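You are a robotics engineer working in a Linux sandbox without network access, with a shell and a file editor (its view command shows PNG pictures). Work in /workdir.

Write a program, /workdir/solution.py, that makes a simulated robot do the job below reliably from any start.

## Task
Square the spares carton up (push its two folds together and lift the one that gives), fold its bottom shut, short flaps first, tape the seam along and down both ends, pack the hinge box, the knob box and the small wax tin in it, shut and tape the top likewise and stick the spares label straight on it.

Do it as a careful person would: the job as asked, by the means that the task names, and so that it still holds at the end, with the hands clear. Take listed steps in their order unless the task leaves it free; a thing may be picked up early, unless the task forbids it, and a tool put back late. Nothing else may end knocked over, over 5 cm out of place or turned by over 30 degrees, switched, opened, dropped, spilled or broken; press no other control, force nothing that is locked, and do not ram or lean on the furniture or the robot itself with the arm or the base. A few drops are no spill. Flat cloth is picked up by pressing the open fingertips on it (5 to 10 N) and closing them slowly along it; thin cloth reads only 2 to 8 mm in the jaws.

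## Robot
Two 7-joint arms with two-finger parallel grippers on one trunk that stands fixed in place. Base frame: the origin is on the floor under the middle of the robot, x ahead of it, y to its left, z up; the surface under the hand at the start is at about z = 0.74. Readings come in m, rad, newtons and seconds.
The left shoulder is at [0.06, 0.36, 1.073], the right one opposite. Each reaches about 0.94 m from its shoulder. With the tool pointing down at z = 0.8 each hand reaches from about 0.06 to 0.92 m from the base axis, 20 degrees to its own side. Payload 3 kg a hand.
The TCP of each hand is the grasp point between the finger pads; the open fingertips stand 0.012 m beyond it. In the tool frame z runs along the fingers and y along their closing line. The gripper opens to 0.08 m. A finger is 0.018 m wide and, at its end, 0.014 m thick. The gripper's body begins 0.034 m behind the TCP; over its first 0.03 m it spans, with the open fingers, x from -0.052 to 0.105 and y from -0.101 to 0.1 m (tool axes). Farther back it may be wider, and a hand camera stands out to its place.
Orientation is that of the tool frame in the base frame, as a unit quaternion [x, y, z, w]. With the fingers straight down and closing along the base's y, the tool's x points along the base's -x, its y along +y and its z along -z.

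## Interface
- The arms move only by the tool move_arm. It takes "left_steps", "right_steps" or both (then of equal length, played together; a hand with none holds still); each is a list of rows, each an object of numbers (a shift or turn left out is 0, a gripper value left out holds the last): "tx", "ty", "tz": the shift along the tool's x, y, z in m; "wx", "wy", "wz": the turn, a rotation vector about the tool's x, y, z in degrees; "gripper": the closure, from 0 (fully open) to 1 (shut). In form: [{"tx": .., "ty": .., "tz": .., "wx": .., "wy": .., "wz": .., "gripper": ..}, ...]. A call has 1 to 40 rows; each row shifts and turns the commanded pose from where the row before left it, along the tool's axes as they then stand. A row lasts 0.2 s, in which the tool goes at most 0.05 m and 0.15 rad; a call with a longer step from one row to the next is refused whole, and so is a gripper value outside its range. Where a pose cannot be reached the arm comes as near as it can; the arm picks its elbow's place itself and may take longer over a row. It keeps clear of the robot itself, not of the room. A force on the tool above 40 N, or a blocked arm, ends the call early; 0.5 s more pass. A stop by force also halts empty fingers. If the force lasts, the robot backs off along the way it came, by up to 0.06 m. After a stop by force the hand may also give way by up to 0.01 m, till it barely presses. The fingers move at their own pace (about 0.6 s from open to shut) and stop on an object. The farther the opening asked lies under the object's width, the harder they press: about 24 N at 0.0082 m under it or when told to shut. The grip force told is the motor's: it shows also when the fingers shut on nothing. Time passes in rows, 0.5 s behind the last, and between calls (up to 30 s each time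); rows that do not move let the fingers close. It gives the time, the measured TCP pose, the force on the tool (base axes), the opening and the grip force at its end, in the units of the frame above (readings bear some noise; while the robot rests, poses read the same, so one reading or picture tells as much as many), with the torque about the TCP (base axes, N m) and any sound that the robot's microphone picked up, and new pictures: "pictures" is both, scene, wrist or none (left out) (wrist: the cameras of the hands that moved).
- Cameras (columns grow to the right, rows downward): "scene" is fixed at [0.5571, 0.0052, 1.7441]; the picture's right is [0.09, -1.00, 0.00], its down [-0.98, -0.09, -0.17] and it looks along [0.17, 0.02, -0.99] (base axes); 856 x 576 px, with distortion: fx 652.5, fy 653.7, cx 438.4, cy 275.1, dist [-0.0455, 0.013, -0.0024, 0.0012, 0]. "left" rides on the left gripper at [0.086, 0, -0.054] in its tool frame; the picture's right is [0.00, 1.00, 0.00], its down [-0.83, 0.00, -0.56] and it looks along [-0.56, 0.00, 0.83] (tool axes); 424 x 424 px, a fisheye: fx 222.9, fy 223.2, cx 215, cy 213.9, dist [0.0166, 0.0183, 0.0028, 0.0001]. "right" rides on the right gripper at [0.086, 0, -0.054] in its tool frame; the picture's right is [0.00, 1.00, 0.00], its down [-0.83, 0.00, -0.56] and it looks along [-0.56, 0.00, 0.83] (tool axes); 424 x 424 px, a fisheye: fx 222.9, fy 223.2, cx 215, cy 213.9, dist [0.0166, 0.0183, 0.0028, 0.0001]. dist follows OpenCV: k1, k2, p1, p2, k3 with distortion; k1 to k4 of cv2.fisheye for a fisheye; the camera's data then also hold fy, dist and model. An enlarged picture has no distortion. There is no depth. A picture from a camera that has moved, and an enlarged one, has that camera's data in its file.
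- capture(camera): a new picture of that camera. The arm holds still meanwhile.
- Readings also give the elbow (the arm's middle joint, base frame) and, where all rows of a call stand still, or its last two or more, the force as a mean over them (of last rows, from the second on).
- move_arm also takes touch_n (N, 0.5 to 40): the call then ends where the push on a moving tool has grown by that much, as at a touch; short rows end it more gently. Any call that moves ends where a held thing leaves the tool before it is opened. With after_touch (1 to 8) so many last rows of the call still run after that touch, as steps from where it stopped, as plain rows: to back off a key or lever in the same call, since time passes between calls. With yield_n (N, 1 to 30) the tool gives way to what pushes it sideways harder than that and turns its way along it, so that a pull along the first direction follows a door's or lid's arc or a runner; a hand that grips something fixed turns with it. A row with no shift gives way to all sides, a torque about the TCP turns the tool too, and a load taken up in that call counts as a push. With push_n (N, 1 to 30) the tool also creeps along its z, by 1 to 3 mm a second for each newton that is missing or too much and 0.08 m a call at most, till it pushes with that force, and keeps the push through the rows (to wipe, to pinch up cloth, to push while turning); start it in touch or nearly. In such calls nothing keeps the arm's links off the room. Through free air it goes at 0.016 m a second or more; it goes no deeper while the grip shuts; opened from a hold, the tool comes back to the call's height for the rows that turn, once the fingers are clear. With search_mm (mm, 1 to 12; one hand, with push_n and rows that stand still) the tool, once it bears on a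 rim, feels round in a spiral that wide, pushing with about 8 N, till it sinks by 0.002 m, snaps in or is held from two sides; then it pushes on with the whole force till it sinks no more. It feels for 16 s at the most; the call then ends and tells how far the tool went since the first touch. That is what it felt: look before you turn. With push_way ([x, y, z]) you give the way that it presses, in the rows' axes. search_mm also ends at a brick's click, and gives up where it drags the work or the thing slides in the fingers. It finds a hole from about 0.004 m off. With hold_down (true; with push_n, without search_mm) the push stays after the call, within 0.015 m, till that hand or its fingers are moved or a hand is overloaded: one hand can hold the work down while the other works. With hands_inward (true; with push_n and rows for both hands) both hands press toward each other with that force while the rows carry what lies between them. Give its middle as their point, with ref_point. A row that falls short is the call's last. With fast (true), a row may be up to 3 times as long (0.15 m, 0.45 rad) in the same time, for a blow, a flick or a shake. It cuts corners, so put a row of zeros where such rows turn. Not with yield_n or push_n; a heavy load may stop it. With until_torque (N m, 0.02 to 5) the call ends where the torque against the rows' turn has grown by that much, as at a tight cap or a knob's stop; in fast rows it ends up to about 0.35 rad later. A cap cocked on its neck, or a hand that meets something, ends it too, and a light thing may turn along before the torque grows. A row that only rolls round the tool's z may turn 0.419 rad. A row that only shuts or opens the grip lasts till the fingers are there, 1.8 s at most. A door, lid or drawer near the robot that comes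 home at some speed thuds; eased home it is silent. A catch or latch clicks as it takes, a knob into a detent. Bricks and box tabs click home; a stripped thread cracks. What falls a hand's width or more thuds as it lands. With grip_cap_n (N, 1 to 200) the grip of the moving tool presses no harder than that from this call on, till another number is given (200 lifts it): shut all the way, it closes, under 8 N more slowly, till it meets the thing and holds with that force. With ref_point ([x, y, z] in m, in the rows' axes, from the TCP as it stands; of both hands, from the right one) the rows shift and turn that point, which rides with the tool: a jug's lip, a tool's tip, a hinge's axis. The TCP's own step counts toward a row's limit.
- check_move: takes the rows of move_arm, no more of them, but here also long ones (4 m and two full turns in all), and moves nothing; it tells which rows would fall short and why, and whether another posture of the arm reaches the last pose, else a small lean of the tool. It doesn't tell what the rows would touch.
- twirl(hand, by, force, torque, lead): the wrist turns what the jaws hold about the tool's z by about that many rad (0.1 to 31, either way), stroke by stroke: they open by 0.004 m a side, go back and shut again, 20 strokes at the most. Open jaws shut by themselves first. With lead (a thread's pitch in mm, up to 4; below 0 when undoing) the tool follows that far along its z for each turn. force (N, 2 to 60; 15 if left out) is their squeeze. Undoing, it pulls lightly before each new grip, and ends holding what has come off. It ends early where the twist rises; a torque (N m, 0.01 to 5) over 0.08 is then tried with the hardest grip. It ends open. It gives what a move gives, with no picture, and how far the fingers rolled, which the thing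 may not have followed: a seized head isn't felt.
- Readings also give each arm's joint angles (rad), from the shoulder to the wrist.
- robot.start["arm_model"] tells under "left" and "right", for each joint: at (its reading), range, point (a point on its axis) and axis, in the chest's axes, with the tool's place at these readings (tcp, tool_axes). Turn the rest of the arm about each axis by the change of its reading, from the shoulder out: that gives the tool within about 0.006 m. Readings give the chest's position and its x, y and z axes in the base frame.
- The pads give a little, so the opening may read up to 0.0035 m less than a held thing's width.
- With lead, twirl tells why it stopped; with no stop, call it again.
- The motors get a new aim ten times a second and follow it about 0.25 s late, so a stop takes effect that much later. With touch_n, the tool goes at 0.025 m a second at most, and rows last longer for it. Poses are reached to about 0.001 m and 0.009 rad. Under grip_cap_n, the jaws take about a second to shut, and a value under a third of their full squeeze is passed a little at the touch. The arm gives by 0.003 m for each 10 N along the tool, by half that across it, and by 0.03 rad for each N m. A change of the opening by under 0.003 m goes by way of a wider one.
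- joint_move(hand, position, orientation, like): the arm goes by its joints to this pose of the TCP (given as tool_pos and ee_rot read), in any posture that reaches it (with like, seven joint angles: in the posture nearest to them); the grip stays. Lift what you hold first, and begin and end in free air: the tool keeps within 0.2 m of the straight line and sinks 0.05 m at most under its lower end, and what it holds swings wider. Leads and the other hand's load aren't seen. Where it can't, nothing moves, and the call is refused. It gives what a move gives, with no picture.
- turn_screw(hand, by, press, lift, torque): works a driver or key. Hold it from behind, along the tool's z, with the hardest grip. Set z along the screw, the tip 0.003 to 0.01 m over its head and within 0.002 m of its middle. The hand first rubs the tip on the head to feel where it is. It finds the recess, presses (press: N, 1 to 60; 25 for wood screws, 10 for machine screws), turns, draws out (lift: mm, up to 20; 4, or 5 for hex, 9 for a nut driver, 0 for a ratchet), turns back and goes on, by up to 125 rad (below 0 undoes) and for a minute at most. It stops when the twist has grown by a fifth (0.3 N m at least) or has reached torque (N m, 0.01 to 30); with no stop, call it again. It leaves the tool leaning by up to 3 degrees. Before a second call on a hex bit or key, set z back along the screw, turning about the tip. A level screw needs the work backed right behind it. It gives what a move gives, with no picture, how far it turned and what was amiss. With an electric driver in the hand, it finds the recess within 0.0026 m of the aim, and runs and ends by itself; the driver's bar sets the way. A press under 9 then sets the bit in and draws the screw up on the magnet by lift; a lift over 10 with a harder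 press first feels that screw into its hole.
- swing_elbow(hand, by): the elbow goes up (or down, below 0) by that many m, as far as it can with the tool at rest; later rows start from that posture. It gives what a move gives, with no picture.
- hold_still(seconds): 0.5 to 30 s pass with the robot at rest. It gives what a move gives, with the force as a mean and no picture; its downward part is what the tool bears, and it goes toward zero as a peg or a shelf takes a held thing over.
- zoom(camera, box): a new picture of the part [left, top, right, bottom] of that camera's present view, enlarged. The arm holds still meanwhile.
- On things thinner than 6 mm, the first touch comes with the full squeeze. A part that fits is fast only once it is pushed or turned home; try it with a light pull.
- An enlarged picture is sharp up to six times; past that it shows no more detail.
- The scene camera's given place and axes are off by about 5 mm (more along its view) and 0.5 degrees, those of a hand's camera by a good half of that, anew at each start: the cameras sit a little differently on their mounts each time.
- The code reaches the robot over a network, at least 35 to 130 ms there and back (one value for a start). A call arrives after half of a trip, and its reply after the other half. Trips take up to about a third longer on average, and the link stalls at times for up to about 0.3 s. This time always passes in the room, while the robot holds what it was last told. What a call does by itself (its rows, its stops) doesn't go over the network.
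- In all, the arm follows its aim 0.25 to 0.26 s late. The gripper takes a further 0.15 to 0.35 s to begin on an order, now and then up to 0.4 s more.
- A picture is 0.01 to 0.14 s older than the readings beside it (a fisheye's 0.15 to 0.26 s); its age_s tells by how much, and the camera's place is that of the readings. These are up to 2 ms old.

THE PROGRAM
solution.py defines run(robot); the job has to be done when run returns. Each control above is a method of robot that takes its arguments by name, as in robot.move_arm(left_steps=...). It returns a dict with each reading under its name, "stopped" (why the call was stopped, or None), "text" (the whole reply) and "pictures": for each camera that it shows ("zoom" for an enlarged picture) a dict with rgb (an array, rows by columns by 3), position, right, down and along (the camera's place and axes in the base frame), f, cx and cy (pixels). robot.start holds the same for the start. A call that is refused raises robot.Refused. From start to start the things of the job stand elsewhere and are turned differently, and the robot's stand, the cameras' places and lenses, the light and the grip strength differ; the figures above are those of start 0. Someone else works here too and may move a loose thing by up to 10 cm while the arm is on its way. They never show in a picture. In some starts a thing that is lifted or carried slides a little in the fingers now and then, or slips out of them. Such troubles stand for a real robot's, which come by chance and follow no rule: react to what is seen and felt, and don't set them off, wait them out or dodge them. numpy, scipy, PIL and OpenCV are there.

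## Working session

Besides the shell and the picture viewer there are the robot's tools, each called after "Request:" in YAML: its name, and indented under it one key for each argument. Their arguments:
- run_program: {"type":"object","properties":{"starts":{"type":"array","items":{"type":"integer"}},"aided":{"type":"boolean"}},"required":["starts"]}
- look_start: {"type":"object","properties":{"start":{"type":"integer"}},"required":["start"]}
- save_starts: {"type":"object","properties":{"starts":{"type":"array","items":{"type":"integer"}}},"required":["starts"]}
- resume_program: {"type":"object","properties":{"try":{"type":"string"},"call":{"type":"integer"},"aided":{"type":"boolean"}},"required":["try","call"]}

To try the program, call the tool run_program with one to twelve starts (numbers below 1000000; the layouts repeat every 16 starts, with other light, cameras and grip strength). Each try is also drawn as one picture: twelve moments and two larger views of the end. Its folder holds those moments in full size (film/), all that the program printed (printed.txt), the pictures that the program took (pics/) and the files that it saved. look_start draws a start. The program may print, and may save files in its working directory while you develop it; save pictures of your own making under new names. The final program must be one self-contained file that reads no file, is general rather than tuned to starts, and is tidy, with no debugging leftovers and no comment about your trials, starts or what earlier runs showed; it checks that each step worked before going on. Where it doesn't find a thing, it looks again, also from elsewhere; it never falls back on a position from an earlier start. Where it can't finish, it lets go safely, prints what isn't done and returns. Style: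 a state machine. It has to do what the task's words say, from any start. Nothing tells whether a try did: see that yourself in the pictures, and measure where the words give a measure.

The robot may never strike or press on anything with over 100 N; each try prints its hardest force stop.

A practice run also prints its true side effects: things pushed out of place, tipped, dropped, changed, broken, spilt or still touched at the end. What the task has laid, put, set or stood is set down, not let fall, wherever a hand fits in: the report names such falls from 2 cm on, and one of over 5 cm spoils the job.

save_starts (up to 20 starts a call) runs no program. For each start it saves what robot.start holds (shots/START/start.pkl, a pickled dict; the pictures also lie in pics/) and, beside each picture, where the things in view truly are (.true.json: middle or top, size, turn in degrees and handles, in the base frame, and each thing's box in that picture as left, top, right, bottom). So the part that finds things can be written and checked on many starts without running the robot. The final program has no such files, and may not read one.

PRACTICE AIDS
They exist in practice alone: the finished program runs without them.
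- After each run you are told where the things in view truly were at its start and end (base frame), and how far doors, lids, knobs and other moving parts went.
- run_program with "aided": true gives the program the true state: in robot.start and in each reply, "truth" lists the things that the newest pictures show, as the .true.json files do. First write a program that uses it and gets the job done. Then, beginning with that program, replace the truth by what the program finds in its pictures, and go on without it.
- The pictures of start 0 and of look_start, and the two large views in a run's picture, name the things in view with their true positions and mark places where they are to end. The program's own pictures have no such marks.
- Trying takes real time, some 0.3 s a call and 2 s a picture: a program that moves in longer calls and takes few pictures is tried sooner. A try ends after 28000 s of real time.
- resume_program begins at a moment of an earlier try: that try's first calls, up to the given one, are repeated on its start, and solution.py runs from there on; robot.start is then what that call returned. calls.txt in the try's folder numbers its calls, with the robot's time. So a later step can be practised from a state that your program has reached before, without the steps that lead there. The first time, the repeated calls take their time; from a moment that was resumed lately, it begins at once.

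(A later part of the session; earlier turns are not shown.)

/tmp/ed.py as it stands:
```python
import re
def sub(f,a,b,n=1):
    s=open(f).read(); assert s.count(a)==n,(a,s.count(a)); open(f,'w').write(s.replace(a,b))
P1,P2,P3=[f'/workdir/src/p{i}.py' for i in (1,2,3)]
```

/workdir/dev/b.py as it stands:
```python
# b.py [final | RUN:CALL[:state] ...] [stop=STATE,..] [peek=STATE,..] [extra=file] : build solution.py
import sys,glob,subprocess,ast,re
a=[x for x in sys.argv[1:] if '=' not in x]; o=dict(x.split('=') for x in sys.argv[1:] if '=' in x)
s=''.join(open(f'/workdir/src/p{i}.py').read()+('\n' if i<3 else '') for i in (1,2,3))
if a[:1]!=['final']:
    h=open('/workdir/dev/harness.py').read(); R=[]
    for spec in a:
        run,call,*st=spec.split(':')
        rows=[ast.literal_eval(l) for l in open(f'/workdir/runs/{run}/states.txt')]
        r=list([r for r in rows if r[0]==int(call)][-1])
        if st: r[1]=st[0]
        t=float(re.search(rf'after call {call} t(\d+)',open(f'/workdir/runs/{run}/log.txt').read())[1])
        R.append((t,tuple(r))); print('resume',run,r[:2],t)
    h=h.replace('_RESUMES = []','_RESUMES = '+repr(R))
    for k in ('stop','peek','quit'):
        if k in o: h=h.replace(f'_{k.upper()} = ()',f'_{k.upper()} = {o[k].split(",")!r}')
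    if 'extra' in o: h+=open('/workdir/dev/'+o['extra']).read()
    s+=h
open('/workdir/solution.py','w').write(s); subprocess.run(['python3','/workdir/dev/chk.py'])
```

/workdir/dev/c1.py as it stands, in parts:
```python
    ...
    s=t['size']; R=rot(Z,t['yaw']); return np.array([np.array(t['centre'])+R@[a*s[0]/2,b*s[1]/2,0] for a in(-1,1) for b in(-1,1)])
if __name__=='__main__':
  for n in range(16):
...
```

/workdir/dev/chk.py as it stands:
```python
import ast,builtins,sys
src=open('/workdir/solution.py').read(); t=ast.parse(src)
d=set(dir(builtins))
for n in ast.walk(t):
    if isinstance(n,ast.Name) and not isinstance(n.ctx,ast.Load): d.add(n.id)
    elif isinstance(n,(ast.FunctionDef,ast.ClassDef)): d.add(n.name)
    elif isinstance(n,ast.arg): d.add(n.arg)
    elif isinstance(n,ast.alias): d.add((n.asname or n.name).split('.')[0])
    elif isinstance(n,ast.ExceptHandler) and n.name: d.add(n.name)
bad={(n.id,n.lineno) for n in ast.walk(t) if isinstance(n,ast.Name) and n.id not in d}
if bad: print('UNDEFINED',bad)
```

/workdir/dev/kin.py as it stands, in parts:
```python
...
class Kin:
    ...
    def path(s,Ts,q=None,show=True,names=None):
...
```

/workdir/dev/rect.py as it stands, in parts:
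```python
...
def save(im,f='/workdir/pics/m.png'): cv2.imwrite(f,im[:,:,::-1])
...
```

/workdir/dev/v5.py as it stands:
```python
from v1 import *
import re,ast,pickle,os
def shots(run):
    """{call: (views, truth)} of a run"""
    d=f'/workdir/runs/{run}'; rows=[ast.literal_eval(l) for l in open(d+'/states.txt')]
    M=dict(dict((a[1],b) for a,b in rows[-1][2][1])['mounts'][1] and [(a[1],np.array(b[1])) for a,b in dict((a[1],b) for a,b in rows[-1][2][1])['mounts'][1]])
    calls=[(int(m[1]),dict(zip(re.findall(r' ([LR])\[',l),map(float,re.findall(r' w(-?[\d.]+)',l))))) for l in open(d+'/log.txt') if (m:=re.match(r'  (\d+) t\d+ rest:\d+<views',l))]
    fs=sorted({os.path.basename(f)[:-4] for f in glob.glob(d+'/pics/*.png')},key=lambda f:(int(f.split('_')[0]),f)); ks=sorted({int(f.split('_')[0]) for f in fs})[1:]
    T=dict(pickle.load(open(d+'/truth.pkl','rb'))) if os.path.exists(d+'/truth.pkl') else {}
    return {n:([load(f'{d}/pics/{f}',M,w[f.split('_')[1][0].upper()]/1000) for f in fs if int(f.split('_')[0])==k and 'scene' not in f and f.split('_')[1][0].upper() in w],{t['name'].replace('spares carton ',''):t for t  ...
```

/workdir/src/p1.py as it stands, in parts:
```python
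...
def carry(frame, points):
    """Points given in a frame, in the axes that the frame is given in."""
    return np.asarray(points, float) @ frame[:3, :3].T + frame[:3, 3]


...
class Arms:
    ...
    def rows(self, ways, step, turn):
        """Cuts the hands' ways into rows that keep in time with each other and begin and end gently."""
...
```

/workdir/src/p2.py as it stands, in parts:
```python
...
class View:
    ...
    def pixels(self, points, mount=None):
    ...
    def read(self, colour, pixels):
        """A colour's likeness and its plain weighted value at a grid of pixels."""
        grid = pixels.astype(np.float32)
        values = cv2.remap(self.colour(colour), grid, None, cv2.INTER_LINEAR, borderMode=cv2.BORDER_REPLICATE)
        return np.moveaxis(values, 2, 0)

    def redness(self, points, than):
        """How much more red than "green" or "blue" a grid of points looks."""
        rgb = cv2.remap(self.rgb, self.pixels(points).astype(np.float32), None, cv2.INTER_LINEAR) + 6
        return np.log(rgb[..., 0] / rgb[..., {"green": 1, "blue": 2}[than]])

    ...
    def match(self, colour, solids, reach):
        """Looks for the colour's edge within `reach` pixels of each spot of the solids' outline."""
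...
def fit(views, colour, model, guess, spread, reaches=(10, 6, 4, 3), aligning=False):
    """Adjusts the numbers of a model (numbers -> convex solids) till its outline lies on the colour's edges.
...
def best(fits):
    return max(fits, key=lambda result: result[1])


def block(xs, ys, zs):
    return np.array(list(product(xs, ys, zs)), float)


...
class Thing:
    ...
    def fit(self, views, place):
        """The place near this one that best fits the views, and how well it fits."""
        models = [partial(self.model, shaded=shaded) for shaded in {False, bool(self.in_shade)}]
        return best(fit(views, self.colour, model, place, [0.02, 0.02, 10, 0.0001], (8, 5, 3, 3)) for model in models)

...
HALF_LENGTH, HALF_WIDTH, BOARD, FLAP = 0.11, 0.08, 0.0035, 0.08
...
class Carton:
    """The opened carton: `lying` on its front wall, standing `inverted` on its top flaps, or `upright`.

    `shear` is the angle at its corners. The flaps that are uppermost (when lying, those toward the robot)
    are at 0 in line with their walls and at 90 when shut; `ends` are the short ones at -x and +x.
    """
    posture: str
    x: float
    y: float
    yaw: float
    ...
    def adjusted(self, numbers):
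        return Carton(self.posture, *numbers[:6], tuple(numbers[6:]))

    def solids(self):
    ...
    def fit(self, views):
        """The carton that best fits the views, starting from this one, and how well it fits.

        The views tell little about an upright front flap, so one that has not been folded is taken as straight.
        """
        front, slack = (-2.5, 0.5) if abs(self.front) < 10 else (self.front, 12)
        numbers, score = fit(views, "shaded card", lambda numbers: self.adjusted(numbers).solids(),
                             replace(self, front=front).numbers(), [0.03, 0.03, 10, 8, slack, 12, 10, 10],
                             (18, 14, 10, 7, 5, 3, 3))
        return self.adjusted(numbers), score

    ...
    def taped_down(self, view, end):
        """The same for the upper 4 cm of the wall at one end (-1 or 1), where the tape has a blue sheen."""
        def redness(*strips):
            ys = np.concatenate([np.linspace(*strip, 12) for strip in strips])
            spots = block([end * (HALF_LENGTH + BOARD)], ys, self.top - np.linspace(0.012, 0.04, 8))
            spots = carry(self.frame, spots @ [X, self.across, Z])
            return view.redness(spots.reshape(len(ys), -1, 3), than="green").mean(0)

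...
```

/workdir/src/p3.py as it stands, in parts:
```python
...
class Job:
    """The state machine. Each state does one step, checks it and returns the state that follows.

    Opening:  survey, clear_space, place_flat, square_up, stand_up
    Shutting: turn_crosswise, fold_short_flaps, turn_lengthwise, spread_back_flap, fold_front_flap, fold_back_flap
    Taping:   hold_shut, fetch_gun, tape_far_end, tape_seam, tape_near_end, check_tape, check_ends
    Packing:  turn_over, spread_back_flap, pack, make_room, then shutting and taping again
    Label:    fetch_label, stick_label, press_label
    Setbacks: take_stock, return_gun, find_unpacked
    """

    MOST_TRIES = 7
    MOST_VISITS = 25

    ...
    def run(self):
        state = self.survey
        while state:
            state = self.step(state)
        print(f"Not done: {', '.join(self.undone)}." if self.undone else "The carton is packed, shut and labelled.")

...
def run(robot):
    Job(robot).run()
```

View /workdir/pics/m.png

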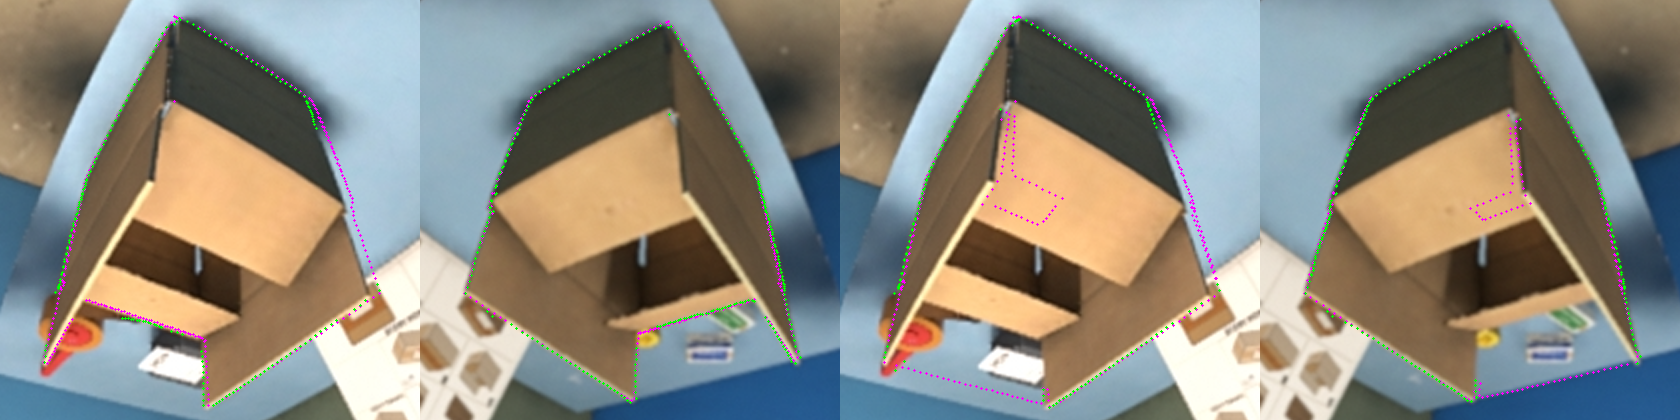

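```bash
cd /workdir/dev && python3 - <<'E'
exec(open('/tmp/ed.py').read())
sub(P2,'''        The views tell little about an upright front flap, so one that has not been folded is taken as straight.
        """
        front, slack = (-2.5, 0.5) if abs(self.front) < 10 else (self.front, 12)
        numbers, score = fit(views, "shaded card", lambda numbers: self.adjusted(numbers).solids(),
                             replace(self, front=front).numbers(), [0.03, 0.03, 10, 8, slack, 12, 10, 10],
                             (18, 14, 10, 7, 5, 3, 3))
''','''        The views tell little about upright front and short flaps, so those not yet folded are taken as straight.
        """
        front, front_slack = (-2.5, 0.5) if abs(self.front) < 10 else (self.front, 12)
        ends, end_slack = ((0, 0), 0.5) if min(self.ends) < 10 else (self.ends, 10)
        numbers, score = fit(views, "shaded card", lambda numbers: self.adjusted(numbers).solids(),
                             replace(self, front=front, ends=ends).numbers(),
                             [0.03, 0.03, 10, 8, front_slack, 12, end_slack, end_slack], (18, 14, 10, 7, 5, 3, 3))
''')
E
cat > v9.py <<'E'
# v9.py: re-fit the logged inspections with the present sight code
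import os; os.environ['OMP_NUM_THREADS']=os.environ['OPENBLAS_NUM_THREADS']='1'
from v5 import *
from multiprocessing import Pool
def cases(run):
    d=f'/workdir/runs/{run}'; rows=[ast.literal_eval(l) for l in open(d+'/states.txt')]; S=shots(run)
    ins=[int(m[1]) for l in open(d+'/log.txt') if (m:=re.match(r'  (\d+) t\d+ rest:\d+<views:\d+<inspect',l))]
    C=lambda r:(lambda v:Carton(v[1],0,0,0).adjusted(v[2]) if v[0]=='C' else None)(dict((a[1],b) for a,b in r[2][1])['carton'])
    for a,b in zip(rows,rows[1:]):
        ks=[k for k in ins if a[0]<k<=b[0]]
        if ks and C(b): yield a[1],C(a),C(b),S[ks[-1]][0]
def twice(c,V):
    a,s=c.fit(V); return best([(a,s),replace(c,x=a.x,y=a.y,yaw=a.yaw).fit(V)])
def work(run):
    o=[]
    for st,a,b,V in cases(run):
        if b.posture=='lying' or (st!='fold_short_flaps' and (min(b.ends)>40 or '316' in run)): continue
        f,s1=twice(replace(b,ends=(67,67)),V); u,s0=twice(replace(b,ends=(0,0)),V)
        o.append((st,run[:3]+run[-3:],round(s1,2),round(s0,2),round(1000*np.hypot(u.x-b.x,u.y-b.y),1),round(u.yaw-b.yaw,1),round(u.shear-b.shear,1),max(map(abs,b.ends))))
    return o
if __name__=='__main__':
    runs=[os.path.basename(d) for d in sorted(glob.glob('/workdir/runs/059*')+glob.glob('/workdir/runs/06[02]*')) if os.path.isdir(d+'/pics')]
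    R=sum(Pool().map(work,runs),[])
    for st in sorted({r[0] for r in R}):
        q=[r for r in R if r[0]==st]; sg=1 if st=='fold_short_flaps' else -1; m=sorted((round(float(sg*(r[2]-r[3])),2),r[1]) for r in q)
        print(st,len(q),'margin',m[:4],'med',m[len(m)//2][0],'least right score',min(r[2 if sg>0 else 3] for r in q),'moved',*[round(max(abs(r[i]) for r in q),1) for i in (4,5,6,7)])
E
time python3 v9.py
```

```text
fold_short_flaps 24 margin [(0.07, '062256'), (0.07, '062305'), (0.07, '062314'), (0.07, '062318')] med 0.16 least right score 0.71 moved 1.0 0.2 0.6 67.6
make_room 19 margin [(0.13, '062318'), (0.13, '062318'), (0.13, '062318'), (0.14, '062321')] med 0.16 least right score 0.69 moved 1.6 0.2 1.0 3.2
spread_back_flap 6 margin [(0.13, '062287'), (0.14, '062318'), (0.16, '062305'), (0.17, '062321')] med 0.17 least right score 0.69 moved 0.9 0.1 0.3 2.3
stand_up 12 margin [(0.07, '062287'), (0.09, '062321'), (0.11, '060296'), (0.11, '062273')] med 0.13 least right score 0.64 moved 1.2 0.2 0.9 4.5
take_stock 1 margin [(0.15, '062318')] med 0.15 least right score 0.84 moved 0.5 0.1 0.1 2.4
turn_crosswise 7 margin [(0.09, '060301'), (0.09, '062287'), (0.16, '062318'), (0.16, '062321')] med 0.16 least right score 0.7 moved 1.2 0.2 0.5 6.8
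turn_over 6 margin [(0.15, '062321'), (0.16, '062318'), (0.18, '062256'), (0.18, '062287')] med 0.18 least right score 0.72 moved 2.0 0.2 1.1 2.7
real	0m10.824s
user	0m17.580s
sys	0m0.917s
```

```bash
cd /workdir/dev && cat > v10.py <<'E'
# v10.py GLOB: rectified end walls
from v5 import *
def tails(run):
    d=f'/workdir/runs/{run}'; rows=[ast.literal_eval(l) for l in open(d+'/states.txt')]; S=shots(run)
    for r in rows:
        if r[1]=='check_ends':
            v=dict((a[1],b) for a,b in r[2][1])['carton']; c=Carton(v[1],0,0,0).adjusted(v[2]); ks=[k for k in S if k>r[0]][:2]
            for e,k in zip((1,-1),ks): yield c,e,S[k][0][0]
def rect(c,e,v):
    ys=np.arange(-.07,.0701,.001); p=carry(c.frame,block([e*(HALF_LENGTH+BOARD)],ys,c.top-np.arange(0,.1,.001))@[X,c.across,Z]).reshape(len(ys),-1,3).swapaxes(0,1)
    return cv2.remap(v.rgb,v.pixels(p).astype(np.float32),None,cv2.INTER_LINEAR)
if __name__=='__main__':
  ims=[]
  for d in sorted(glob.glob('/workdir/runs/'+sys.argv[1])):
    for c,e,v in tails(os.path.basename(d)):
        if c.posture!='inverted': continue
        im=rect(c,e,v); L=np.log(im+6); D=L[:,54:87].mean(1)-(L[:,10:35].mean(1)+L[:,106:131].mean(1))/2
        o=''
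        for w in ((1,-1,0),(1,-1.3,.3),(1,-1.5,.5)):
            p=np.convolve(D@w,np.ones(3)/3,'same'); o+=' | %.2f..%.2f bare %.2f..%.2f'%(p[12:41].min(),p[12:41].max(),p[70:90].min(),p[70:90].max())
        print(d[-3:],'%2d'%e,o)
        if e==1: ims.append(np.uint8(np.clip(im*2.2,0,255)))
  save(ims,6)
E
python3 v10.py '062*'
```

```text
256  1  | 0.03..0.08 bare -0.01..0.01 | 0.08..0.10 bare -0.01..0.01 | 0.11..0.12 bare -0.01..0.02
256 -1  | 0.20..0.22 bare -0.01..-0.01 | 0.04..0.06 bare -0.01..-0.00 | -0.07..-0.05 bare -0.01..0.00
287  1  | 0.08..0.12 bare 0.00..0.01 | 0.10..0.12 bare 0.00..0.01 | 0.11..0.12 bare 0.00..0.01
287 -1  | 0.21..0.22 bare -0.01..0.00 | 0.04..0.05 bare -0.01..0.00 | -0.08..-0.06 bare -0.02..0.00
305  1  | 0.09..0.11 bare 0.00..0.01 | 0.11..0.12 bare 0.00..0.01 | 0.12..0.12 bare -0.00..0.02
305 -1  | 0.21..0.23 bare -0.00..0.00 | 0.03..0.05 bare -0.01..0.00 | -0.09..-0.07 bare -0.01..0.00
314  1  | 0.10..0.14 bare -0.00..0.00 | 0.11..0.13 bare -0.00..0.00 | 0.11..0.13 bare -0.00..0.00
314 -1  | 0.21..0.22 bare -0.00..0.01 | 0.04..0.06 bare -0.00..0.01 | -0.08..-0.04 bare -0.01..0.01
318  1  | 0.05..0.07 bare -0.00..0.00 | 0.08..0.10 bare -0.01..0.00 | 0.11..0.12 bare -0.01..0.00
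318 -1  | 0.20..0.22 bare -0.01..-0.00 | 0.05..0.07 bare -0.01..-0.00 | -0.05..-0.03 bare -0.01..-0.00
321  1  | 0.13..0.15 bare -0.00..0.01 | 0.12..0.12 bare -0.01..0.01 | 0.10..0.12 bare -0.01..0.01
321 -1  | 0.21..0.22 bare -0.00..0.01 | 0.06..0.06 bare -0.01..0.01 | -0.05..-0.03 bare -0.01..0.01
```

```bash
cd /workdir; ls; grep -n "def taped_down" -A45 src/p2.py; cat dev/v10.py
```

```text
dev
pics
runs
shots
solution.py
src
start0
tab.py
329:    def taped_down(self, view, end):
330-        """The same for the upper 4 cm of the wall at one end (-1 or 1), where the tape has a blue sheen."""
331-        def redness(*strips):
332-            ys = np.concatenate([np.linspace(*strip, 12) for strip in strips])
333-            spots = block([end * (HALF_LENGTH + BOARD)], ys, self.top - np.linspace(0.012, 0.04, 8))
334-            spots = carry(self.frame, spots @ [X, self.across, Z])
335-            return view.redness(spots.reshape(len(ys), -1, 3), than="green").mean(0)
336-
337-        return np.mean(redness((-0.016, 0.016)) > redness((-0.06, -0.036), (0.036, 0.06)) + 0.035)
# v10.py GLOB: rectified end walls
from v5 import *
def tails(run):
    d=f'/workdir/runs/{run}'; rows=[ast.literal_eval(l) for l in open(d+'/states.txt')]; S=shots(run)
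    for r in rows:
        if r[1]=='check_ends':
            v=dict((a[1],b) for a,b in r[2][1])['carton']; c=Carton(v[1],0,0,0).adjusted(v[2]); ks=[k for k in S if k>r[0]][:2]
            for e,k in zip((1,-1),ks): yield c,e,S[k][0][0]
def rect(c,e,v):
    ys=np.arange(-.07,.0701,.001); p=carry(c.frame,block([e*(HALF_LENGTH+BOARD)],ys,c.top-np.arange(0,.1,.001))@[X,c.across,Z]).reshape(len(ys),-1,3).swapaxes(0,1)
    return cv2.remap(v.rgb,v.pixels(p).astype(np.float32),None,cv2.INTER_LINEAR)
if __name__=='__main__':
  ims=[]
  for d in sorted(glob.glob('/workdir/runs/'+sys.argv[1])):
    for c,e,v in tails(os.path.basename(d)):
        if c.posture!='inverted': continue
        im=rect(c,e,v); L=np.log(im+6); D=L[:,54:87].mean(1)-(L[:,10:35].mean(1)+L[:,106:131].mean(1))/2
        o=''
        for w in ((1,-1,0),(1,-1.3,.3),(1,-1.5,.5)):
            p=np.convolve(D@w,np.ones(3)/3,'same'); o+=' | %.2f..%.2f bare %.2f..%.2f'%(p[12:41].min(),p[12:41].max(),p[70:90].min(),p[70:90].max())
        print(d[-3:],'%2d'%e,o)
        if e==1: ims.append(np.uint8(np.clip(im*2.2,0,255)))
  save(ims,6)
```

```bash
cd /workdir; grep -n "def redness" -A25 src/p2.py; grep -n "def check_ends" -A45 src/p3.py; grep -n "redness" src/*.py; cat /tmp/ed.py
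```

```text
57:    def redness(self, points, than):
58-        """How much more red than "green" or "blue" a grid of points looks."""
59-        rgb = cv2.remap(self.rgb, self.pixels(points).astype(np.float32), None, cv2.INTER_LINEAR) + 6
60-        return np.log(rgb[..., 0] / rgb[..., {"green": 1, "blue": 2}[than]])
61-
62-    def outline(self, solids):
63-        """Spots along the outline of some convex solids: two corners each and the share of the way between."""
64-        corners = np.concatenate(solids)
65-        rays = (corners - self.position) @ axes(corners.mean(0) - self.position, self.axes[:, 0])
66-        flat = (self.picture["f"] * rays[:, :2] / np.maximum(rays[:, 2:], 0.02)).astype(np.float32)
67-        ends = np.cumsum([0] + [len(solid) for solid in solids])
68-        hulls = [low + cv2.convexHull(flat[low:high], returnPoints=False).ravel() for low, high in zip(ends, ends[1:])]
69-        first = np.concatenate(hulls)
70-        second = np.concatenate([np.roll(hull, -1) for hull in hulls])
71-        sides = flat[second] - flat[first]
72-        lengths = np.linalg.norm(sides, axis=1) + 1e-6
73-        outward = np.column_stack([sides[:, 1], -sides[:, 0]]) / lengths[:, None]
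74-        marks = np.cumsum([0, *lengths])
75-        along = np.interp(np.arange(1, marks[-1] - 0.1, 3), marks, range(len(marks)))
76-        side, share = along.astype(int), along % 1
77-        beside = flat[first[side]] + share[:, None] * sides[side] + 2.5 * outward[side]
78-        beyond = beside @ outward.T - np.sum(flat[first] * outward, 1)
79-        free = np.maximum.reduceat(beyond, np.cumsum([0] + [len(hull) for hull in hulls[:-1]]), 1).min(1) > 0
80-        return first[side[free]], second[side[free]], share[free, None]
81-
82-    def match(self, colour, solids, reach):
--
331:        def redness(*strips):
332-            ys = np.concatenate([np.linspace(*strip, 12) for strip in strips])
333-            spots = block([end * (HALF_LENGTH + BOARD)], ys, self.top - np.linspace(0.012, 0.04, 8))
334-            spots = carry(self.frame, spots @ [X, self.across, Z])
335-            return view.redness(spots.reshape(len(ys), -1, 3), than="green").mean(0)
336-
337-        return np.mean(redness((-0.016, 0.016)) > redness((-0.06, -0.036), (0.036, 0.06)) + 0.035)
840:    def check_ends(self):
841-        """Looks whether the tape reaches down both end walls."""
842-        carton, top = self.carton, TABLE + self.carton.top
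843-        hand = "right" if carton.y < 0.01 else "left"
844-        side = SIDE[hand]
845-        spots = {1: pose([carton.x + 0.13, carton.y + 0.04 * side, top + 0.07], rot(Y, -10) @ down(-150 * side)),
846-                 -1: gaze([carton.x - HALF_LENGTH, carton.y, top - 0.03], -15 * side, 30, 0.25)}
847-        self.stand_by(*SIDE)
848-        for end, spot in spots.items():
849-            way = [aloft(self.arms.at(hand), top + 0.14), aloft(spot, top + 0.14), spot]
850-            if carton.taped_down(self.views(**{hand: way})[0], end) < 0.7:
851-                raise Setback("the tape does not reach down both ends")
852-        self.stand_by(hand)
853-        self.tick_off(f"tape the {self.face}")
854-        return self.fetch_label if self.face == "top" else self.turn_over
855-
856-    def turn_over(self):
857-        """Squeezes the carton between both hands, lifts it and rolls it over onto its taped bottom."""
858-        carton, middle = self.carton, 0.075
859-        grip = carton.top - middle + 0.002
860-
861-        def hands(*args):
862-            return on_long_walls(carton, *args)
863-
864-        for hand in SIDE:
865-            self.arms.lift_elbow(hand, inward=0.1)
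866-        self.both([[carton.frame @ pose([0, 0.17 * side, 0.3], down(-90 * side)) for side in (1, -1)],
867-                   hands(0.22, -180, -38, 0.04), hands(grip, -180, -38, 0.02)], width=OPEN)
868-        self.both([hands(grip, -180, -38, -0.005)], step=0.005)
869-        self.both([hands(grip + 0.03, -180, -38, -0.005)], step=0.01)
870-        self.both([hands(0.2, -180, 0, -0.0045)], step=0.02, turn=0.08)
871-        self.both([hands(0.2, roll, 0, -0.0045) for roll in (-135, -90, -45, 0)], turn=0.12)
872-        self.both([hands(middle + 0.03, 0, 24, -0.0045)], step=0.02, turn=0.08)
873-        self.both([hands(middle - 0.005, 0, 24, -0.0045)], touch_n=3)
874-        apart = [shifted(self.arms.at(hand), [0, 0.03 * side, 0.005]) for hand, side in SIDE.items()]
875-        self.both([apart], step=0.008)
876-        self.both([[raised(hand, 0.1) for hand in apart],
877-                   [carton.frame @ pose([0, 0.22 * side, 0.3], down(70 * side)) for side in (1, -1)]])
878-        self.inspect()
879-        if self.carton.posture != "upright":
880-            raise Setback("the carton did not turn over")
881-        return self.spread_back_flap
882-
883-    def pack(self):
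884-        """Puts the next item in: the hinge box toward the near end, the knob box in the middle and the tin on that."""
885-        item, carton, arms = self.unpacked[0], self.carton, self.arms
src/p2.py:57:    def redness(self, points, than):
src/p2.py:326:        redness = np.mean([view.redness(spots.reshape(-1, 4, 3), than="blue") for view in views], 0)
src/p2.py:327:        return np.mean(redness[:, 1:3].min(1) > np.median(redness[:, ::3]) + 0.25)
src/p2.py:331:        def redness(*strips):
src/p2.py:335:            return view.redness(spots.reshape(len(ys), -1, 3), than="green").mean(0)
src/p2.py:337:        return np.mean(redness((-0.016, 0.016)) > redness((-0.06, -0.036), (0.036, 0.06)) + 0.035)
import re
def sub(f,a,b,n=1):
    s=open(f).read(); assert s.count(a)==n,(a,s.count(a)); open(f,'w').write(s.replace(a,b))
P1,P2,P3=[f'/workdir/src/p{i}.py' for i in (1,2,3)]
```

```bash
cd /workdir; cat > /tmp/e.py <<'E'
exec(open('/tmp/ed.py').read())
sub(P2,'''    def redness(self, points, than):
        """How much more red than "green" or "blue" a grid of points looks."""
        rgb = cv2.remap(self.rgb, self.pixels(points).astype(np.float32), None, cv2.INTER_LINEAR) + 6
        return np.log(rgb[..., 0] / rgb[..., {"green": 1, "blue": 2}[than]])
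''','''    def tint(self, points, weights):
        """The logarithms of red, green and blue at a grid of points, summed with these weights."""
        return np.log(cv2.remap(self.rgb, self.pixels(points).astype(np.float32), None, cv2.INTER_LINEAR) + 6) @ weights
''')
sub(P2,'view.redness(spots.reshape(-1, 4, 3), than="blue")','view.tint(spots.reshape(-1, 4, 3), [1, 0, -1])')
sub(P2,'view.redness(spots.reshape(len(ys), -1, 3), than="green")','view.tint(spots.reshape(len(ys), -1, 3), [1, -1.2, 0.2])')
E
python3 /tmp/e.py; cat dev/x11.py; sed -n 318,340p src/p2.py; sed -n 1,20p dev/v5.py; awk 'length>120' src/*.py
```

```text
_td = Carton.taped_down
def _taped_down(c, view, end):
    def redness(*strips):
        ys = np.concatenate([np.linspace(*strip, 12) for strip in strips])
        spots = carry(c.frame, block([end * (HALF_LENGTH + BOARD)], ys, c.top - np.arange(0.012, 0.07, 0.004)) @ [X, c.across, Z])
        return view.redness(spots.reshape(len(ys), -1, 3), than="green").mean(0)
    r = _td(c, view, end)
    print(f"    TAIL {c.posture[:3]} {end:2} {r:.2f}", *np.int32(100 * (redness((-0.016, 0.016)) - redness((-0.06, -0.036), (0.036, 0.06)))), file=_log)
    return r
Carton.taped_down = _taped_down
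                             replace(self, front=front, ends=ends).numbers(),
                             [0.03, 0.03, 10, 8, front_slack, 12, end_slack, end_slack], (18, 14, 10, 7, 5, 3, 3))
        return self.adjusted(numbers), score

    def taped(self, views):
        """The share of the seam that has tape across it, which is redder than the board beside it."""
        spots = carry(self.frame, block(np.linspace(-0.1, 0.1, 41), (-0.055, -0.008, 0.008, 0.055), [self.top]))
        redness = np.mean([view.tint(spots.reshape(-1, 4, 3), [1, 0, -1]) for view in views], 0)
        return np.mean(redness[:, 1:3].min(1) > np.median(redness[:, ::3]) + 0.25)

    def taped_down(self, view, end):
        """The same for the upper 4 cm of the wall at one end (-1 or 1), where the tape has a blue sheen."""
        def redness(*strips):
            ys = np.concatenate([np.linspace(*strip, 12) for strip in strips])
            spots = block([end * (HALF_LENGTH + BOARD)], ys, self.top - np.linspace(0.012, 0.04, 8))
            spots = carry(self.frame, spots @ [X, self.across, Z])
            return view.tint(spots.reshape(len(ys), -1, 3), [1, -1.2, 0.2]).mean(0)

        return np.mean(redness((-0.016, 0.016)) > redness((-0.06, -0.036), (0.036, 0.06)) + 0.035)
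from v1 import *
import re,ast,pickle,os
def shots(run):
    """{call: (views, truth)} of a run"""
    d=f'/workdir/runs/{run}'; rows=[ast.literal_eval(l) for l in open(d+'/states.txt')]
    M=dict(dict((a[1],b) for a,b in rows[-1][2][1])['mounts'][1] and [(a[1],np.array(b[1])) for a,b in dict((a[1],b) for a,b in rows[-1][2][1])['mounts'][1]])
    calls=[(int(m[1]),dict(zip(re.findall(r' ([LR])\[',l),map(float,re.findall(r' w(-?[\d.]+)',l))))) for l in open(d+'/log.txt') if (m:=re.match(r'  (\d+) t\d+ rest:\d+<views',l))]
    fs=sorted({os.path.basename(f)[:-4] for f in glob.glob(d+'/pics/*.png')},key=lambda f:(int(f.split('_')[0]),f)); ks=sorted({int(f.split('_')[0]) for f in fs})[1:]
    T=dict(pickle.load(open(d+'/truth.pkl','rb'))) if os.path.exists(d+'/truth.pkl') else {}
    return {n:([load(f'{d}/pics/{f}',M,w[f.split('_')[1][0].upper()]/1000) for f in fs if int(f.split('_')[0])==k and 'scene' not in f and f.split('_')[1][0].upper() in w],{t['name'].replace('spares carton ',''):t for t in T.get(n,[])}) for (n,w),k in zip(calls,ks)}
```

```bash
cd /workdir; sed -i 's/view.redness(spots.reshape(len(ys), -1, 3), than="green")/view.tint(spots.reshape(len(ys), -1, 3), [1, -1.2, 0.2])/' dev/x11.py; python3 dev/b.py final; cd dev; cat > v11.py <<'E'
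from v10 import *
for d in sorted(glob.glob('/workdir/runs/'+sys.argv[1])):
    for c,e,v in tails(os.path.basename(d)):
        im=rect(c,e,v); L=np.log(im+6); D=L[:,54:87].mean(1)-(L[:,10:35].mean(1)+L[:,106:131].mean(1))/2
        o=''
        for w in ((1,-1,0),(1,-1.15,.15),(1,-1.2,.2)):
            p=np.convolve(D@w,np.ones(3)/3,'same'); o+=' | %.2f..%.2f bare %.2f..%.2f'%(p[12:41].min(),p[12:41].max(),p[75:90].min(),p[75:90].max())
        print(d[-3:],c.posture[:3],'%2d'%e,'%.2f'%c.taped_down(v,e),o)
E
python3 v11.py '062*'
```

```text
256 inv  1 1.00  | 0.03..0.08 bare -0.01..0.01 | 0.06..0.09 bare -0.01..0.01 | 0.06..0.10 bare -0.01..0.01
256 inv -1 1.00  | 0.20..0.22 bare -0.01..-0.01 | 0.12..0.14 bare -0.01..-0.01 | 0.09..0.11 bare -0.01..-0.01
256 upr  1 1.00  | 0.11..0.12 bare 0.12..0.16 | 0.10..0.12 bare 0.11..0.15 | 0.10..0.12 bare 0.11..0.15
256 upr -1 1.00  | 0.19..0.20 bare 0.13..0.14 | 0.13..0.13 bare 0.12..0.12 | 0.10..0.11 bare 0.11..0.12
287 inv  1 1.00  | 0.08..0.12 bare 0.00..0.01 | 0.09..0.12 bare 0.00..0.01 | 0.09..0.12 bare 0.00..0.01
287 inv -1 1.00  | 0.21..0.22 bare -0.01..0.00 | 0.12..0.14 bare -0.01..0.00 | 0.09..0.11 bare -0.01..0.00
287 upr  1 1.00  | 0.09..0.17 bare 0.13..0.18 | 0.09..0.16 bare 0.12..0.17 | 0.09..0.15 bare 0.12..0.16
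287 upr -1 1.00  | 0.21..0.22 bare 0.16..0.16 | 0.13..0.14 bare 0.13..0.14 | 0.10..0.12 bare 0.12..0.13
305 inv  1 1.00  | 0.09..0.11 bare 0.00..0.01 | 0.10..0.11 bare 0.00..0.01 | 0.10..0.11 bare 0.00..0.01
305 inv -1 1.00  | 0.21..0.23 bare -0.00..-0.00 | 0.12..0.14 bare -0.01..-0.00 | 0.09..0.11 bare -0.01..-0.00
305 upr  1 1.00  | 0.10..0.12 bare 0.15..0.20 | 0.10..0.12 bare 0.13..0.17 | 0.10..0.12 bare 0.13..0.16
305 upr -1 1.00  | 0.21..0.23 bare 0.15..0.17 | 0.13..0.14 bare 0.12..0.13 | 0.10..0.12 bare 0.12..0.13
314 inv  1 1.00  | 0.10..0.14 bare -0.00..0.00 | 0.10..0.14 bare -0.00..0.00 | 0.11..0.14 bare -0.00..0.00
314 inv -1 1.00  | 0.21..0.22 bare -0.00..0.01 | 0.13..0.14 bare -0.00..0.00 | 0.10..0.11 bare -0.00..0.00
314 upr  1 1.00  | 0.07..0.15 bare 0.11..0.15 | 0.09..0.14 bare 0.11..0.15 | 0.09..0.14 bare 0.11..0.15
314 upr -1 1.00  | 0.21..0.22 bare 0.15..0.17 | 0.14..0.14 bare 0.12..0.14 | 0.11..0.12 bare 0.11..0.13
318 inv  1 1.00  | 0.05..0.07 bare -0.00..0.00 | 0.07..0.08 bare -0.00..0.00 | 0.07..0.09 bare -0.00..0.00
318 inv -1 1.00  | 0.20..0.22 bare -0.01..-0.00 | 0.13..0.14 bare -0.01..-0.00 | 0.10..0.12 bare -0.01..-0.00
318 upr  1 1.00  | 0.11..0.12 bare 0.14..0.18 | 0.10..0.12 bare 0.13..0.17 | 0.10..0.12 bare 0.13..0.16
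318 upr -1 1.00  | 0.20..0.20 bare 0.12..0.15 | 0.14..0.14 bare 0.11..0.12 | 0.11..0.12 bare 0.10..0.11
321 inv  1 1.00  | 0.13..0.15 bare -0.00..0.01 | 0.13..0.14 bare -0.00..0.01 | 0.12..0.13 bare -0.00..0.01
321 inv -1 1.00  | 0.21..0.22 bare -0.00..0.00 | 0.13..0.14 bare -0.00..0.00 | 0.11..0.11 bare -0.00..0.00
321 upr  1 1.00  | 0.11..0.12 bare 0.15..0.20 | 0.11..0.12 bare 0.14..0.18 | 0.11..0.12 bare 0.13..0.17
321 upr -1 1.00  | 0.21..0.22 bare 0.15..0.16 | 0.12..0.14 bare 0.12..0.14 | 0.09..0.12 bare 0.12..0.13
```

```bash
cd /workdir; python3 dev/b.py final; wc -l solution.py; python3 -c "import solution"; grep -n "_log\|open(" solution.py | head; cp solution.py dev/solution_063.py; cp -r src dev/src_063
```

```text
1662 solution.py
```

Request:
run_program:
  starts: [324,325,326,327,328,329,330,331,332,333,334,335]

```text
start 324: the program ran to its end; ended at 902 s after 394 calls; force stops 0; side effects: none; picture: runs/063_start324/film.png
truly, at the start (base frame, m): hinge box middle [0.773, 0.31, 0.755], turned 36.0 degrees; spares carton inside top [0.681, 0.123, 0.823], turned -102.0 degrees; knob box middle [0.664, 0.305, 0.758], turned 88.0 degrees; small wax tin middle [0.919, 0.23, 0.757], turned 129.0 degrees; spares label middle [0.844, -0.282, 0.815], turned -99.0 degrees; spares carton right bottom flap middle [0.6, -0.054, 0.745], turned to -0.0 degrees (shut 90.0, open 0.0); spares carton back bottom flap middle [0.602, -0.024, 0.751], turned to 0.0 degrees (shut 90.0, open 0.0); spares carton back wall middle [0.691, -0.043, 0.751], turned to 178.0 degrees (shut 90.0, open 0.0); spares carton back top flap middle [0.781, -0.062, 0.751], turned to 0.0 degrees (shut 90.0, open 0.0); spares carton front bottom flap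 middle [0.636, 0.133, 0.742], turned to 0.0 degrees (shut 90.0, open 0.0); red tape gun middle [0.696, -0.385, 0.769], turned 80.0 degrees; spares carton left bottom flap middle [0.646, 0.161, 0.748], turned to 0.0 degrees (shut 90.0, open 0.0); spares carton left wall middle [0.731, 0.143, 0.748], turned to 2.0 degrees (shut 90.0, open 0.0); spares carton front top flap middle [0.814, 0.094, 0.742], turned to 0.0 degrees (shut 90.0, open 0.0); label feeder middle [0.87, -0.286, 0.777], turned -99.0 degrees; spares carton left top flap middle [0.817, 0.124, 0.748], turned to 0.0 degrees (shut 90.0, open 0.0)
truly, at the end (base frame, m): spares carton middle [0.642, -0.083, 0.792], turned 180.0 degrees; spares label middle [0.641, -0.045, 0.845], turned -90.0 degrees; red tape gun middle [0.692, -0.385, 0.769], turned 82.0 degrees; spares carton front top flap middle [0.642, -0.042, 0.843], turned to 90.2 degrees (shut 90.0, open 0.0); spares carton right top flap middle [0.569, 0.0, 0.839], turned to 89.9 degrees (shut 90.0, open 0.0); spares carton back top flap middle [0.637, 0.04, 0.843], turned to 90.0 degrees (shut 90.0, open 0.0); spares carton back wall middle [0.638, 0.081, 0.792], turned to 91.8 degrees (shut 90.0, open 0.0); spares carton left top flap middle [0.711, -0.003, 0.839], turned to 89.9 degrees (shut 90.0, open 0.0); spares carton right wall middle [0.528, -0.001, 0.792], turned to 88.2 degrees (shut 90.0, open 0.0)
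truly, parts that move: spares carton right bottom flap turns from 90 (shut) to 0 (open) degrees: -0 at the start, -0 to 127.9 on the way, 89.7 at the end; spares carton back bottom flap turns from 90 (shut) to 0 (open) degrees: 0 at the start, -63.6 to 90.3 on the way, 90 at the end; spares carton back wall turns from 90 (shut) to 0 (open) degrees: 178 at the start, 45 to 178 on the way, 91.8 at the end; spares carton back top flap turns from 90 (shut) to 0 (open) degrees: 0 at the start, -64.3 to 90.3 on the way, 90 at the end; spares carton front bottom flap turns from 90 (shut) to 0 (open) degrees: 0 at the start, -8.7 to 90.3 on the way, 90 at the end; spares carton left bottom flap turns from 90 (shut) to 0 (open) degrees: 0 at the start, 0 to 123.7 on the way, 89.7 at the end; spares carton left wall turns from 90 (shut) to 0 (open) degrees: 2 at the start, 2 to 135 on the way, 88.2 at the end; spares carton front top flap turns from 90 (shut) to 0 (open) degrees: 0 at the start, -9.2 to 90.3 on the way, 90.2 at the end
The carton is packed, shut and labelled.

start 325: the program ran to its end; ended at 403 s after 199 calls; force stops 0; side effects: none; picture: runs/063_start325/film.png
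truly, at the start (base frame, m): hinge box middle [0.897, 0.145, 0.755], turned -113.0 degrees; spares carton inside top [0.647, 0.089, 0.823], turned -83.0 degrees; knob box middle [0.699, 0.306, 0.758], turned 179.0 degrees; small wax tin middle [0.914, 0.37, 0.757], turned 154.0 degrees; spares label middle [0.84, -0.263, 0.815], turned -113.0 degrees; spares carton back bottom flap middle [0.62, -0.076, 0.751], turned to 0.0 degrees (shut 90.0, open 0.0); spares carton right bottom flap middle [0.628, -0.105, 0.745], turned to -0.0 degrees (shut 90.0, open 0.0); spares carton left bottom flap middle [0.601, 0.113, 0.748], turned to 0.0 degrees (shut 90.0, open 0.0); spares carton front bottom flap middle [0.6, 0.083, 0.742], turned to 0.0 degrees (shut 90.0, open 0.0); spares carton left wall middle [0.687, 0.124, 0.748], turned to 2.0 degrees (shut 90.0, open 0.0); spares carton back wall middle [0.711, -0.064, 0.751], turned to 178.0 degrees (shut 90.0, open 0.0); spares carton right wall middle [0.715, -0.094, 0.745], turned to 2.0 degrees (shut 90.0, open 0.0); red tape gun middle [0.65, -0.374, 0.769], turned 78.0 degrees; spares carton left top flap middle [0.774, 0.135, 0.748], turned to 0.0 degrees (shut 90.0, open 0.0); spares carton right top flap middle [0.801, -0.083, 0.745], turned to -0.0 degrees (shut 90.0, open 0.0); spares carton back top flap middle [0.802, -0.053, 0.751], turned to 0.0 degrees (shut 90.0, open 0.0)
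truly, at the end (base frame, m): spares carton middle [0.638, -0.086, 0.871], turned 0.0 degrees; hinge box middle [0.797, 0.45, 0.755], turned -91.0 degrees; spares carton inside top [0.638, -0.004, 0.916], turned 0.0 degrees; knob box middle [0.693, 0.325, 0.758], turned -180.0 degrees; small wax tin middle [0.671, 0.448, 0.757], turned 162.0 degrees; spares label middle [0.84, -0.263, 0.815], turned -113.0 degrees; spares carton front bottom flap middle [0.638, -0.053, 0.947], turned to 53.1 degrees (shut 90.0, open 0.0); spares carton back bottom flap middle [0.644, 0.045, 0.947], turned to 53.1 degrees (shut 90.0, open 0.0); spares carton right bottom flap middle [0.712, -0.002, 0.919], turned to 88.9 degrees (shut 90.0, open 0.0); spares carton left bottom flap middle [0.57, -0.005, 0.919], turned to 88.8 degrees (shut 90.0, open 0.0); spares carton back wall middle [0.645, 0.078, 0.871], turned to 92.4 degrees (shut 90.0, open 0.0); spares carton right wall middle [0.753, -0.004, 0.871], turned to 87.6 degrees (shut 90.0, open 0.0); spares carton left wall middle [0.529, -0.003, 0.871], turned to 87.6 degrees (shut 90.0, open 0.0); spares carton front top flap middle [0.638, -0.085, 0.78], turned to 1.1 degrees (shut 90.0, open 0.0); spares carton back top flap middle [0.645, 0.077, 0.78], turned to 1.4 degrees (shut 90.0, open 0.0); spares carton right top flap middle [0.752, -0.004, 0.784], turned to 0.9 degrees (shut 90.0, open 0.0)
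truly, parts that move: spares carton back bottom flap turns from 90 (shut) to 0 (open) degrees: 0 at the start, -62.4 to 90.3 on the way, 53.1 at the end; spares carton right bottom flap turns from 90 (shut) to 0 (open) degrees: -0 at the start, -0 to 125.8 on the way, 88.9 at the end; spares carton left bottom flap turns from 90 (shut) to 0 (open) degrees: 0 at the start, 0 to 126.6 on the way, 88.8 at the end; spares carton front bottom flap turns from 90 (shut) to 0 (open) degrees: 0 at the start, -9.3 to 90.3 on the way, 53.1 at the end; spares carton left wall turns from 90 (shut) to 0 (open) degrees: 2 at the start, 2 to 135 on the way, 87.6 at the end; spares carton back wall turns from 90 (shut) to 0 (open) degrees: 178 at the start, 45 to 178 on the way, 92.4 at the end; spares carton right wall turns from 90 (shut) to 0 (open) degrees: 2 at the start, 2 to 135 on the way, 87.6 at the end; spares carton left top flap turns from 90 (shut) to 0 (open) degrees: 0 at the start, -1.4 to 0 on the way, -1.3 at the end
fetch_gun: the arm stopped in row 40 (right hand): the held thing left the tool; the commanded pose is now the measured one
while letting go: the arm stopped in row 1 (right hand): the held thing left the tool; the commanded pose is now the measured one
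take_stock: the tape gun is not to be seen
take_stock: the tape gun is not to be seen
take_stock: the tape gun is not to be seen
take_stock: the tape gun is not to be seen
take_stock: the tape gun is not to be seen
take_stock: the tape gun is not to be seen
take_stock: the tape gun is not to be seen
Not done: tape the bottom, pack the carton, fold the top shut, tape the top, stick the label on.

start 326: the program ran to its end; ended at 1296 s after 523 calls; force stops 0; side effects: none; picture: runs/063_start326/film.png
truly, at the start (base frame, m): spares carton middle [0.724, 0.052, 0.742], turned -103.0 degrees; hinge box middle [0.748, 0.357, 0.755], turned 94.0 degrees; spares carton inside top [0.681, 0.062, 0.823], turned -103.0 degrees; knob box middle [0.737, 0.23, 0.758], turned -12.0 degrees; small wax tin middle [0.896, 0.216, 0.757], turned 48.0 degrees; spares label middle [0.913, -0.335, 0.815], turned -75.0 degrees; spares carton back bottom flap middle [0.598, -0.083, 0.751], turned to 0.0 degrees (shut 90.0, open 0.0); spares carton back wall middle [0.687, -0.104, 0.751], turned to 178.0 degrees (shut 90.0, open 0.0); spares carton back top flap middle [0.776, -0.125, 0.751], turned to 0.0 degrees (shut 90.0, open 0.0); spares carton front bottom flap middle [0.636, 0.073, 0.742], turned to 0.0 degrees (shut 90.0, open 0.0); spares carton left bottom flap middle [0.646, 0.101, 0.748], turned to 0.0 degrees (shut 90.0, open 0.0); spares carton left wall middle [0.731, 0.081, 0.748], turned to 2.0 degrees (shut 90.0, open 0.0); red tape gun middle [0.748, -0.384, 0.769], turned 82.0 degrees; spares carton front top flap middle [0.813, 0.03, 0.742], turned to 0.0 degrees (shut 90.0, open 0.0); spares carton left top flap middle [0.816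, 0.06, 0.748], turned to 0.0 degrees (shut 90.0, open 0.0); label feeder middle [0.938, -0.328, 0.777], turned -75.0 degrees
truly, at the end (base frame, m): spares carton middle [0.641, -0.081, 0.792], turned 180.0 degrees; spares label middle [0.641, -0.04, 0.845], turned -89.0 degrees; spares carton front top flap middle [0.641, -0.04, 0.843], turned to 90.2 degrees (shut 90.0, open 0.0); red tape gun middle [0.749, -0.355, 0.769], turned 87.0 degrees; spares carton right top flap middle [0.567, 0.003, 0.839], turned to 89.9 degrees (shut 90.0, open 0.0); spares carton back top flap middle [0.635, 0.042, 0.843], turned to 90.1 degrees (shut 90.0, open 0.0); spares carton back wall middle [0.635, 0.083, 0.792], turned to 92.3 degrees (shut 90.0, open 0.0); spares carton right wall middle [0.527, 0.001, 0.792], turned to 87.7 degrees (shut 90.0, open 0.0)
truly, parts that move: spares carton back bottom flap turns from 90 (shut) to 0 (open) degrees: 0 at the start, -63 to 90.3 on the way, 90 at the end; spares carton back wall turns from 90 (shut) to 0 (open) degrees: 178 at the start, 45 to 178 on the way, 92.3 at the end; spares carton back top flap turns from 90 (shut) to 0 (open) degrees: 0 at the start, -59.8 to 90.3 on the way, 90.1 at the end; spares carton front bottom flap turns from 90 (shut) to 0 (open) degrees: 0 at the start, -8.9 to 90.3 on the way, 90 at the end; spares carton left bottom flap turns from 90 (shut) to 0 (open) degrees: 0 at the start, 0 to 123 on the way, 89.7 at the end; spares carton left wall turns from 90 (shut) to 0 (open) degrees: 2 at the start, 2 to 135 on the way, 87.7 at the end; spares carton front top flap turns from 90 (shut) to 0 (open) degrees: 0 at the start, -10.5 to 90.3 on the way, 90.2 at the end; spares carton left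 top flap turns from 90 (shut) to 0 (open) degrees: 0 at the start, -1.2 to 127 on the way, 89.9 at the end
tape_near_end: the tape was not cut
tape_near_end: the tape was not cut
tape_near_end: the tape was not cut
The carton is packed, shut and labelled.

start 327: the program ran to its end; ended at 851 s after 359 calls; force stops 0; side effects: none; picture: runs/063_start327/film.png
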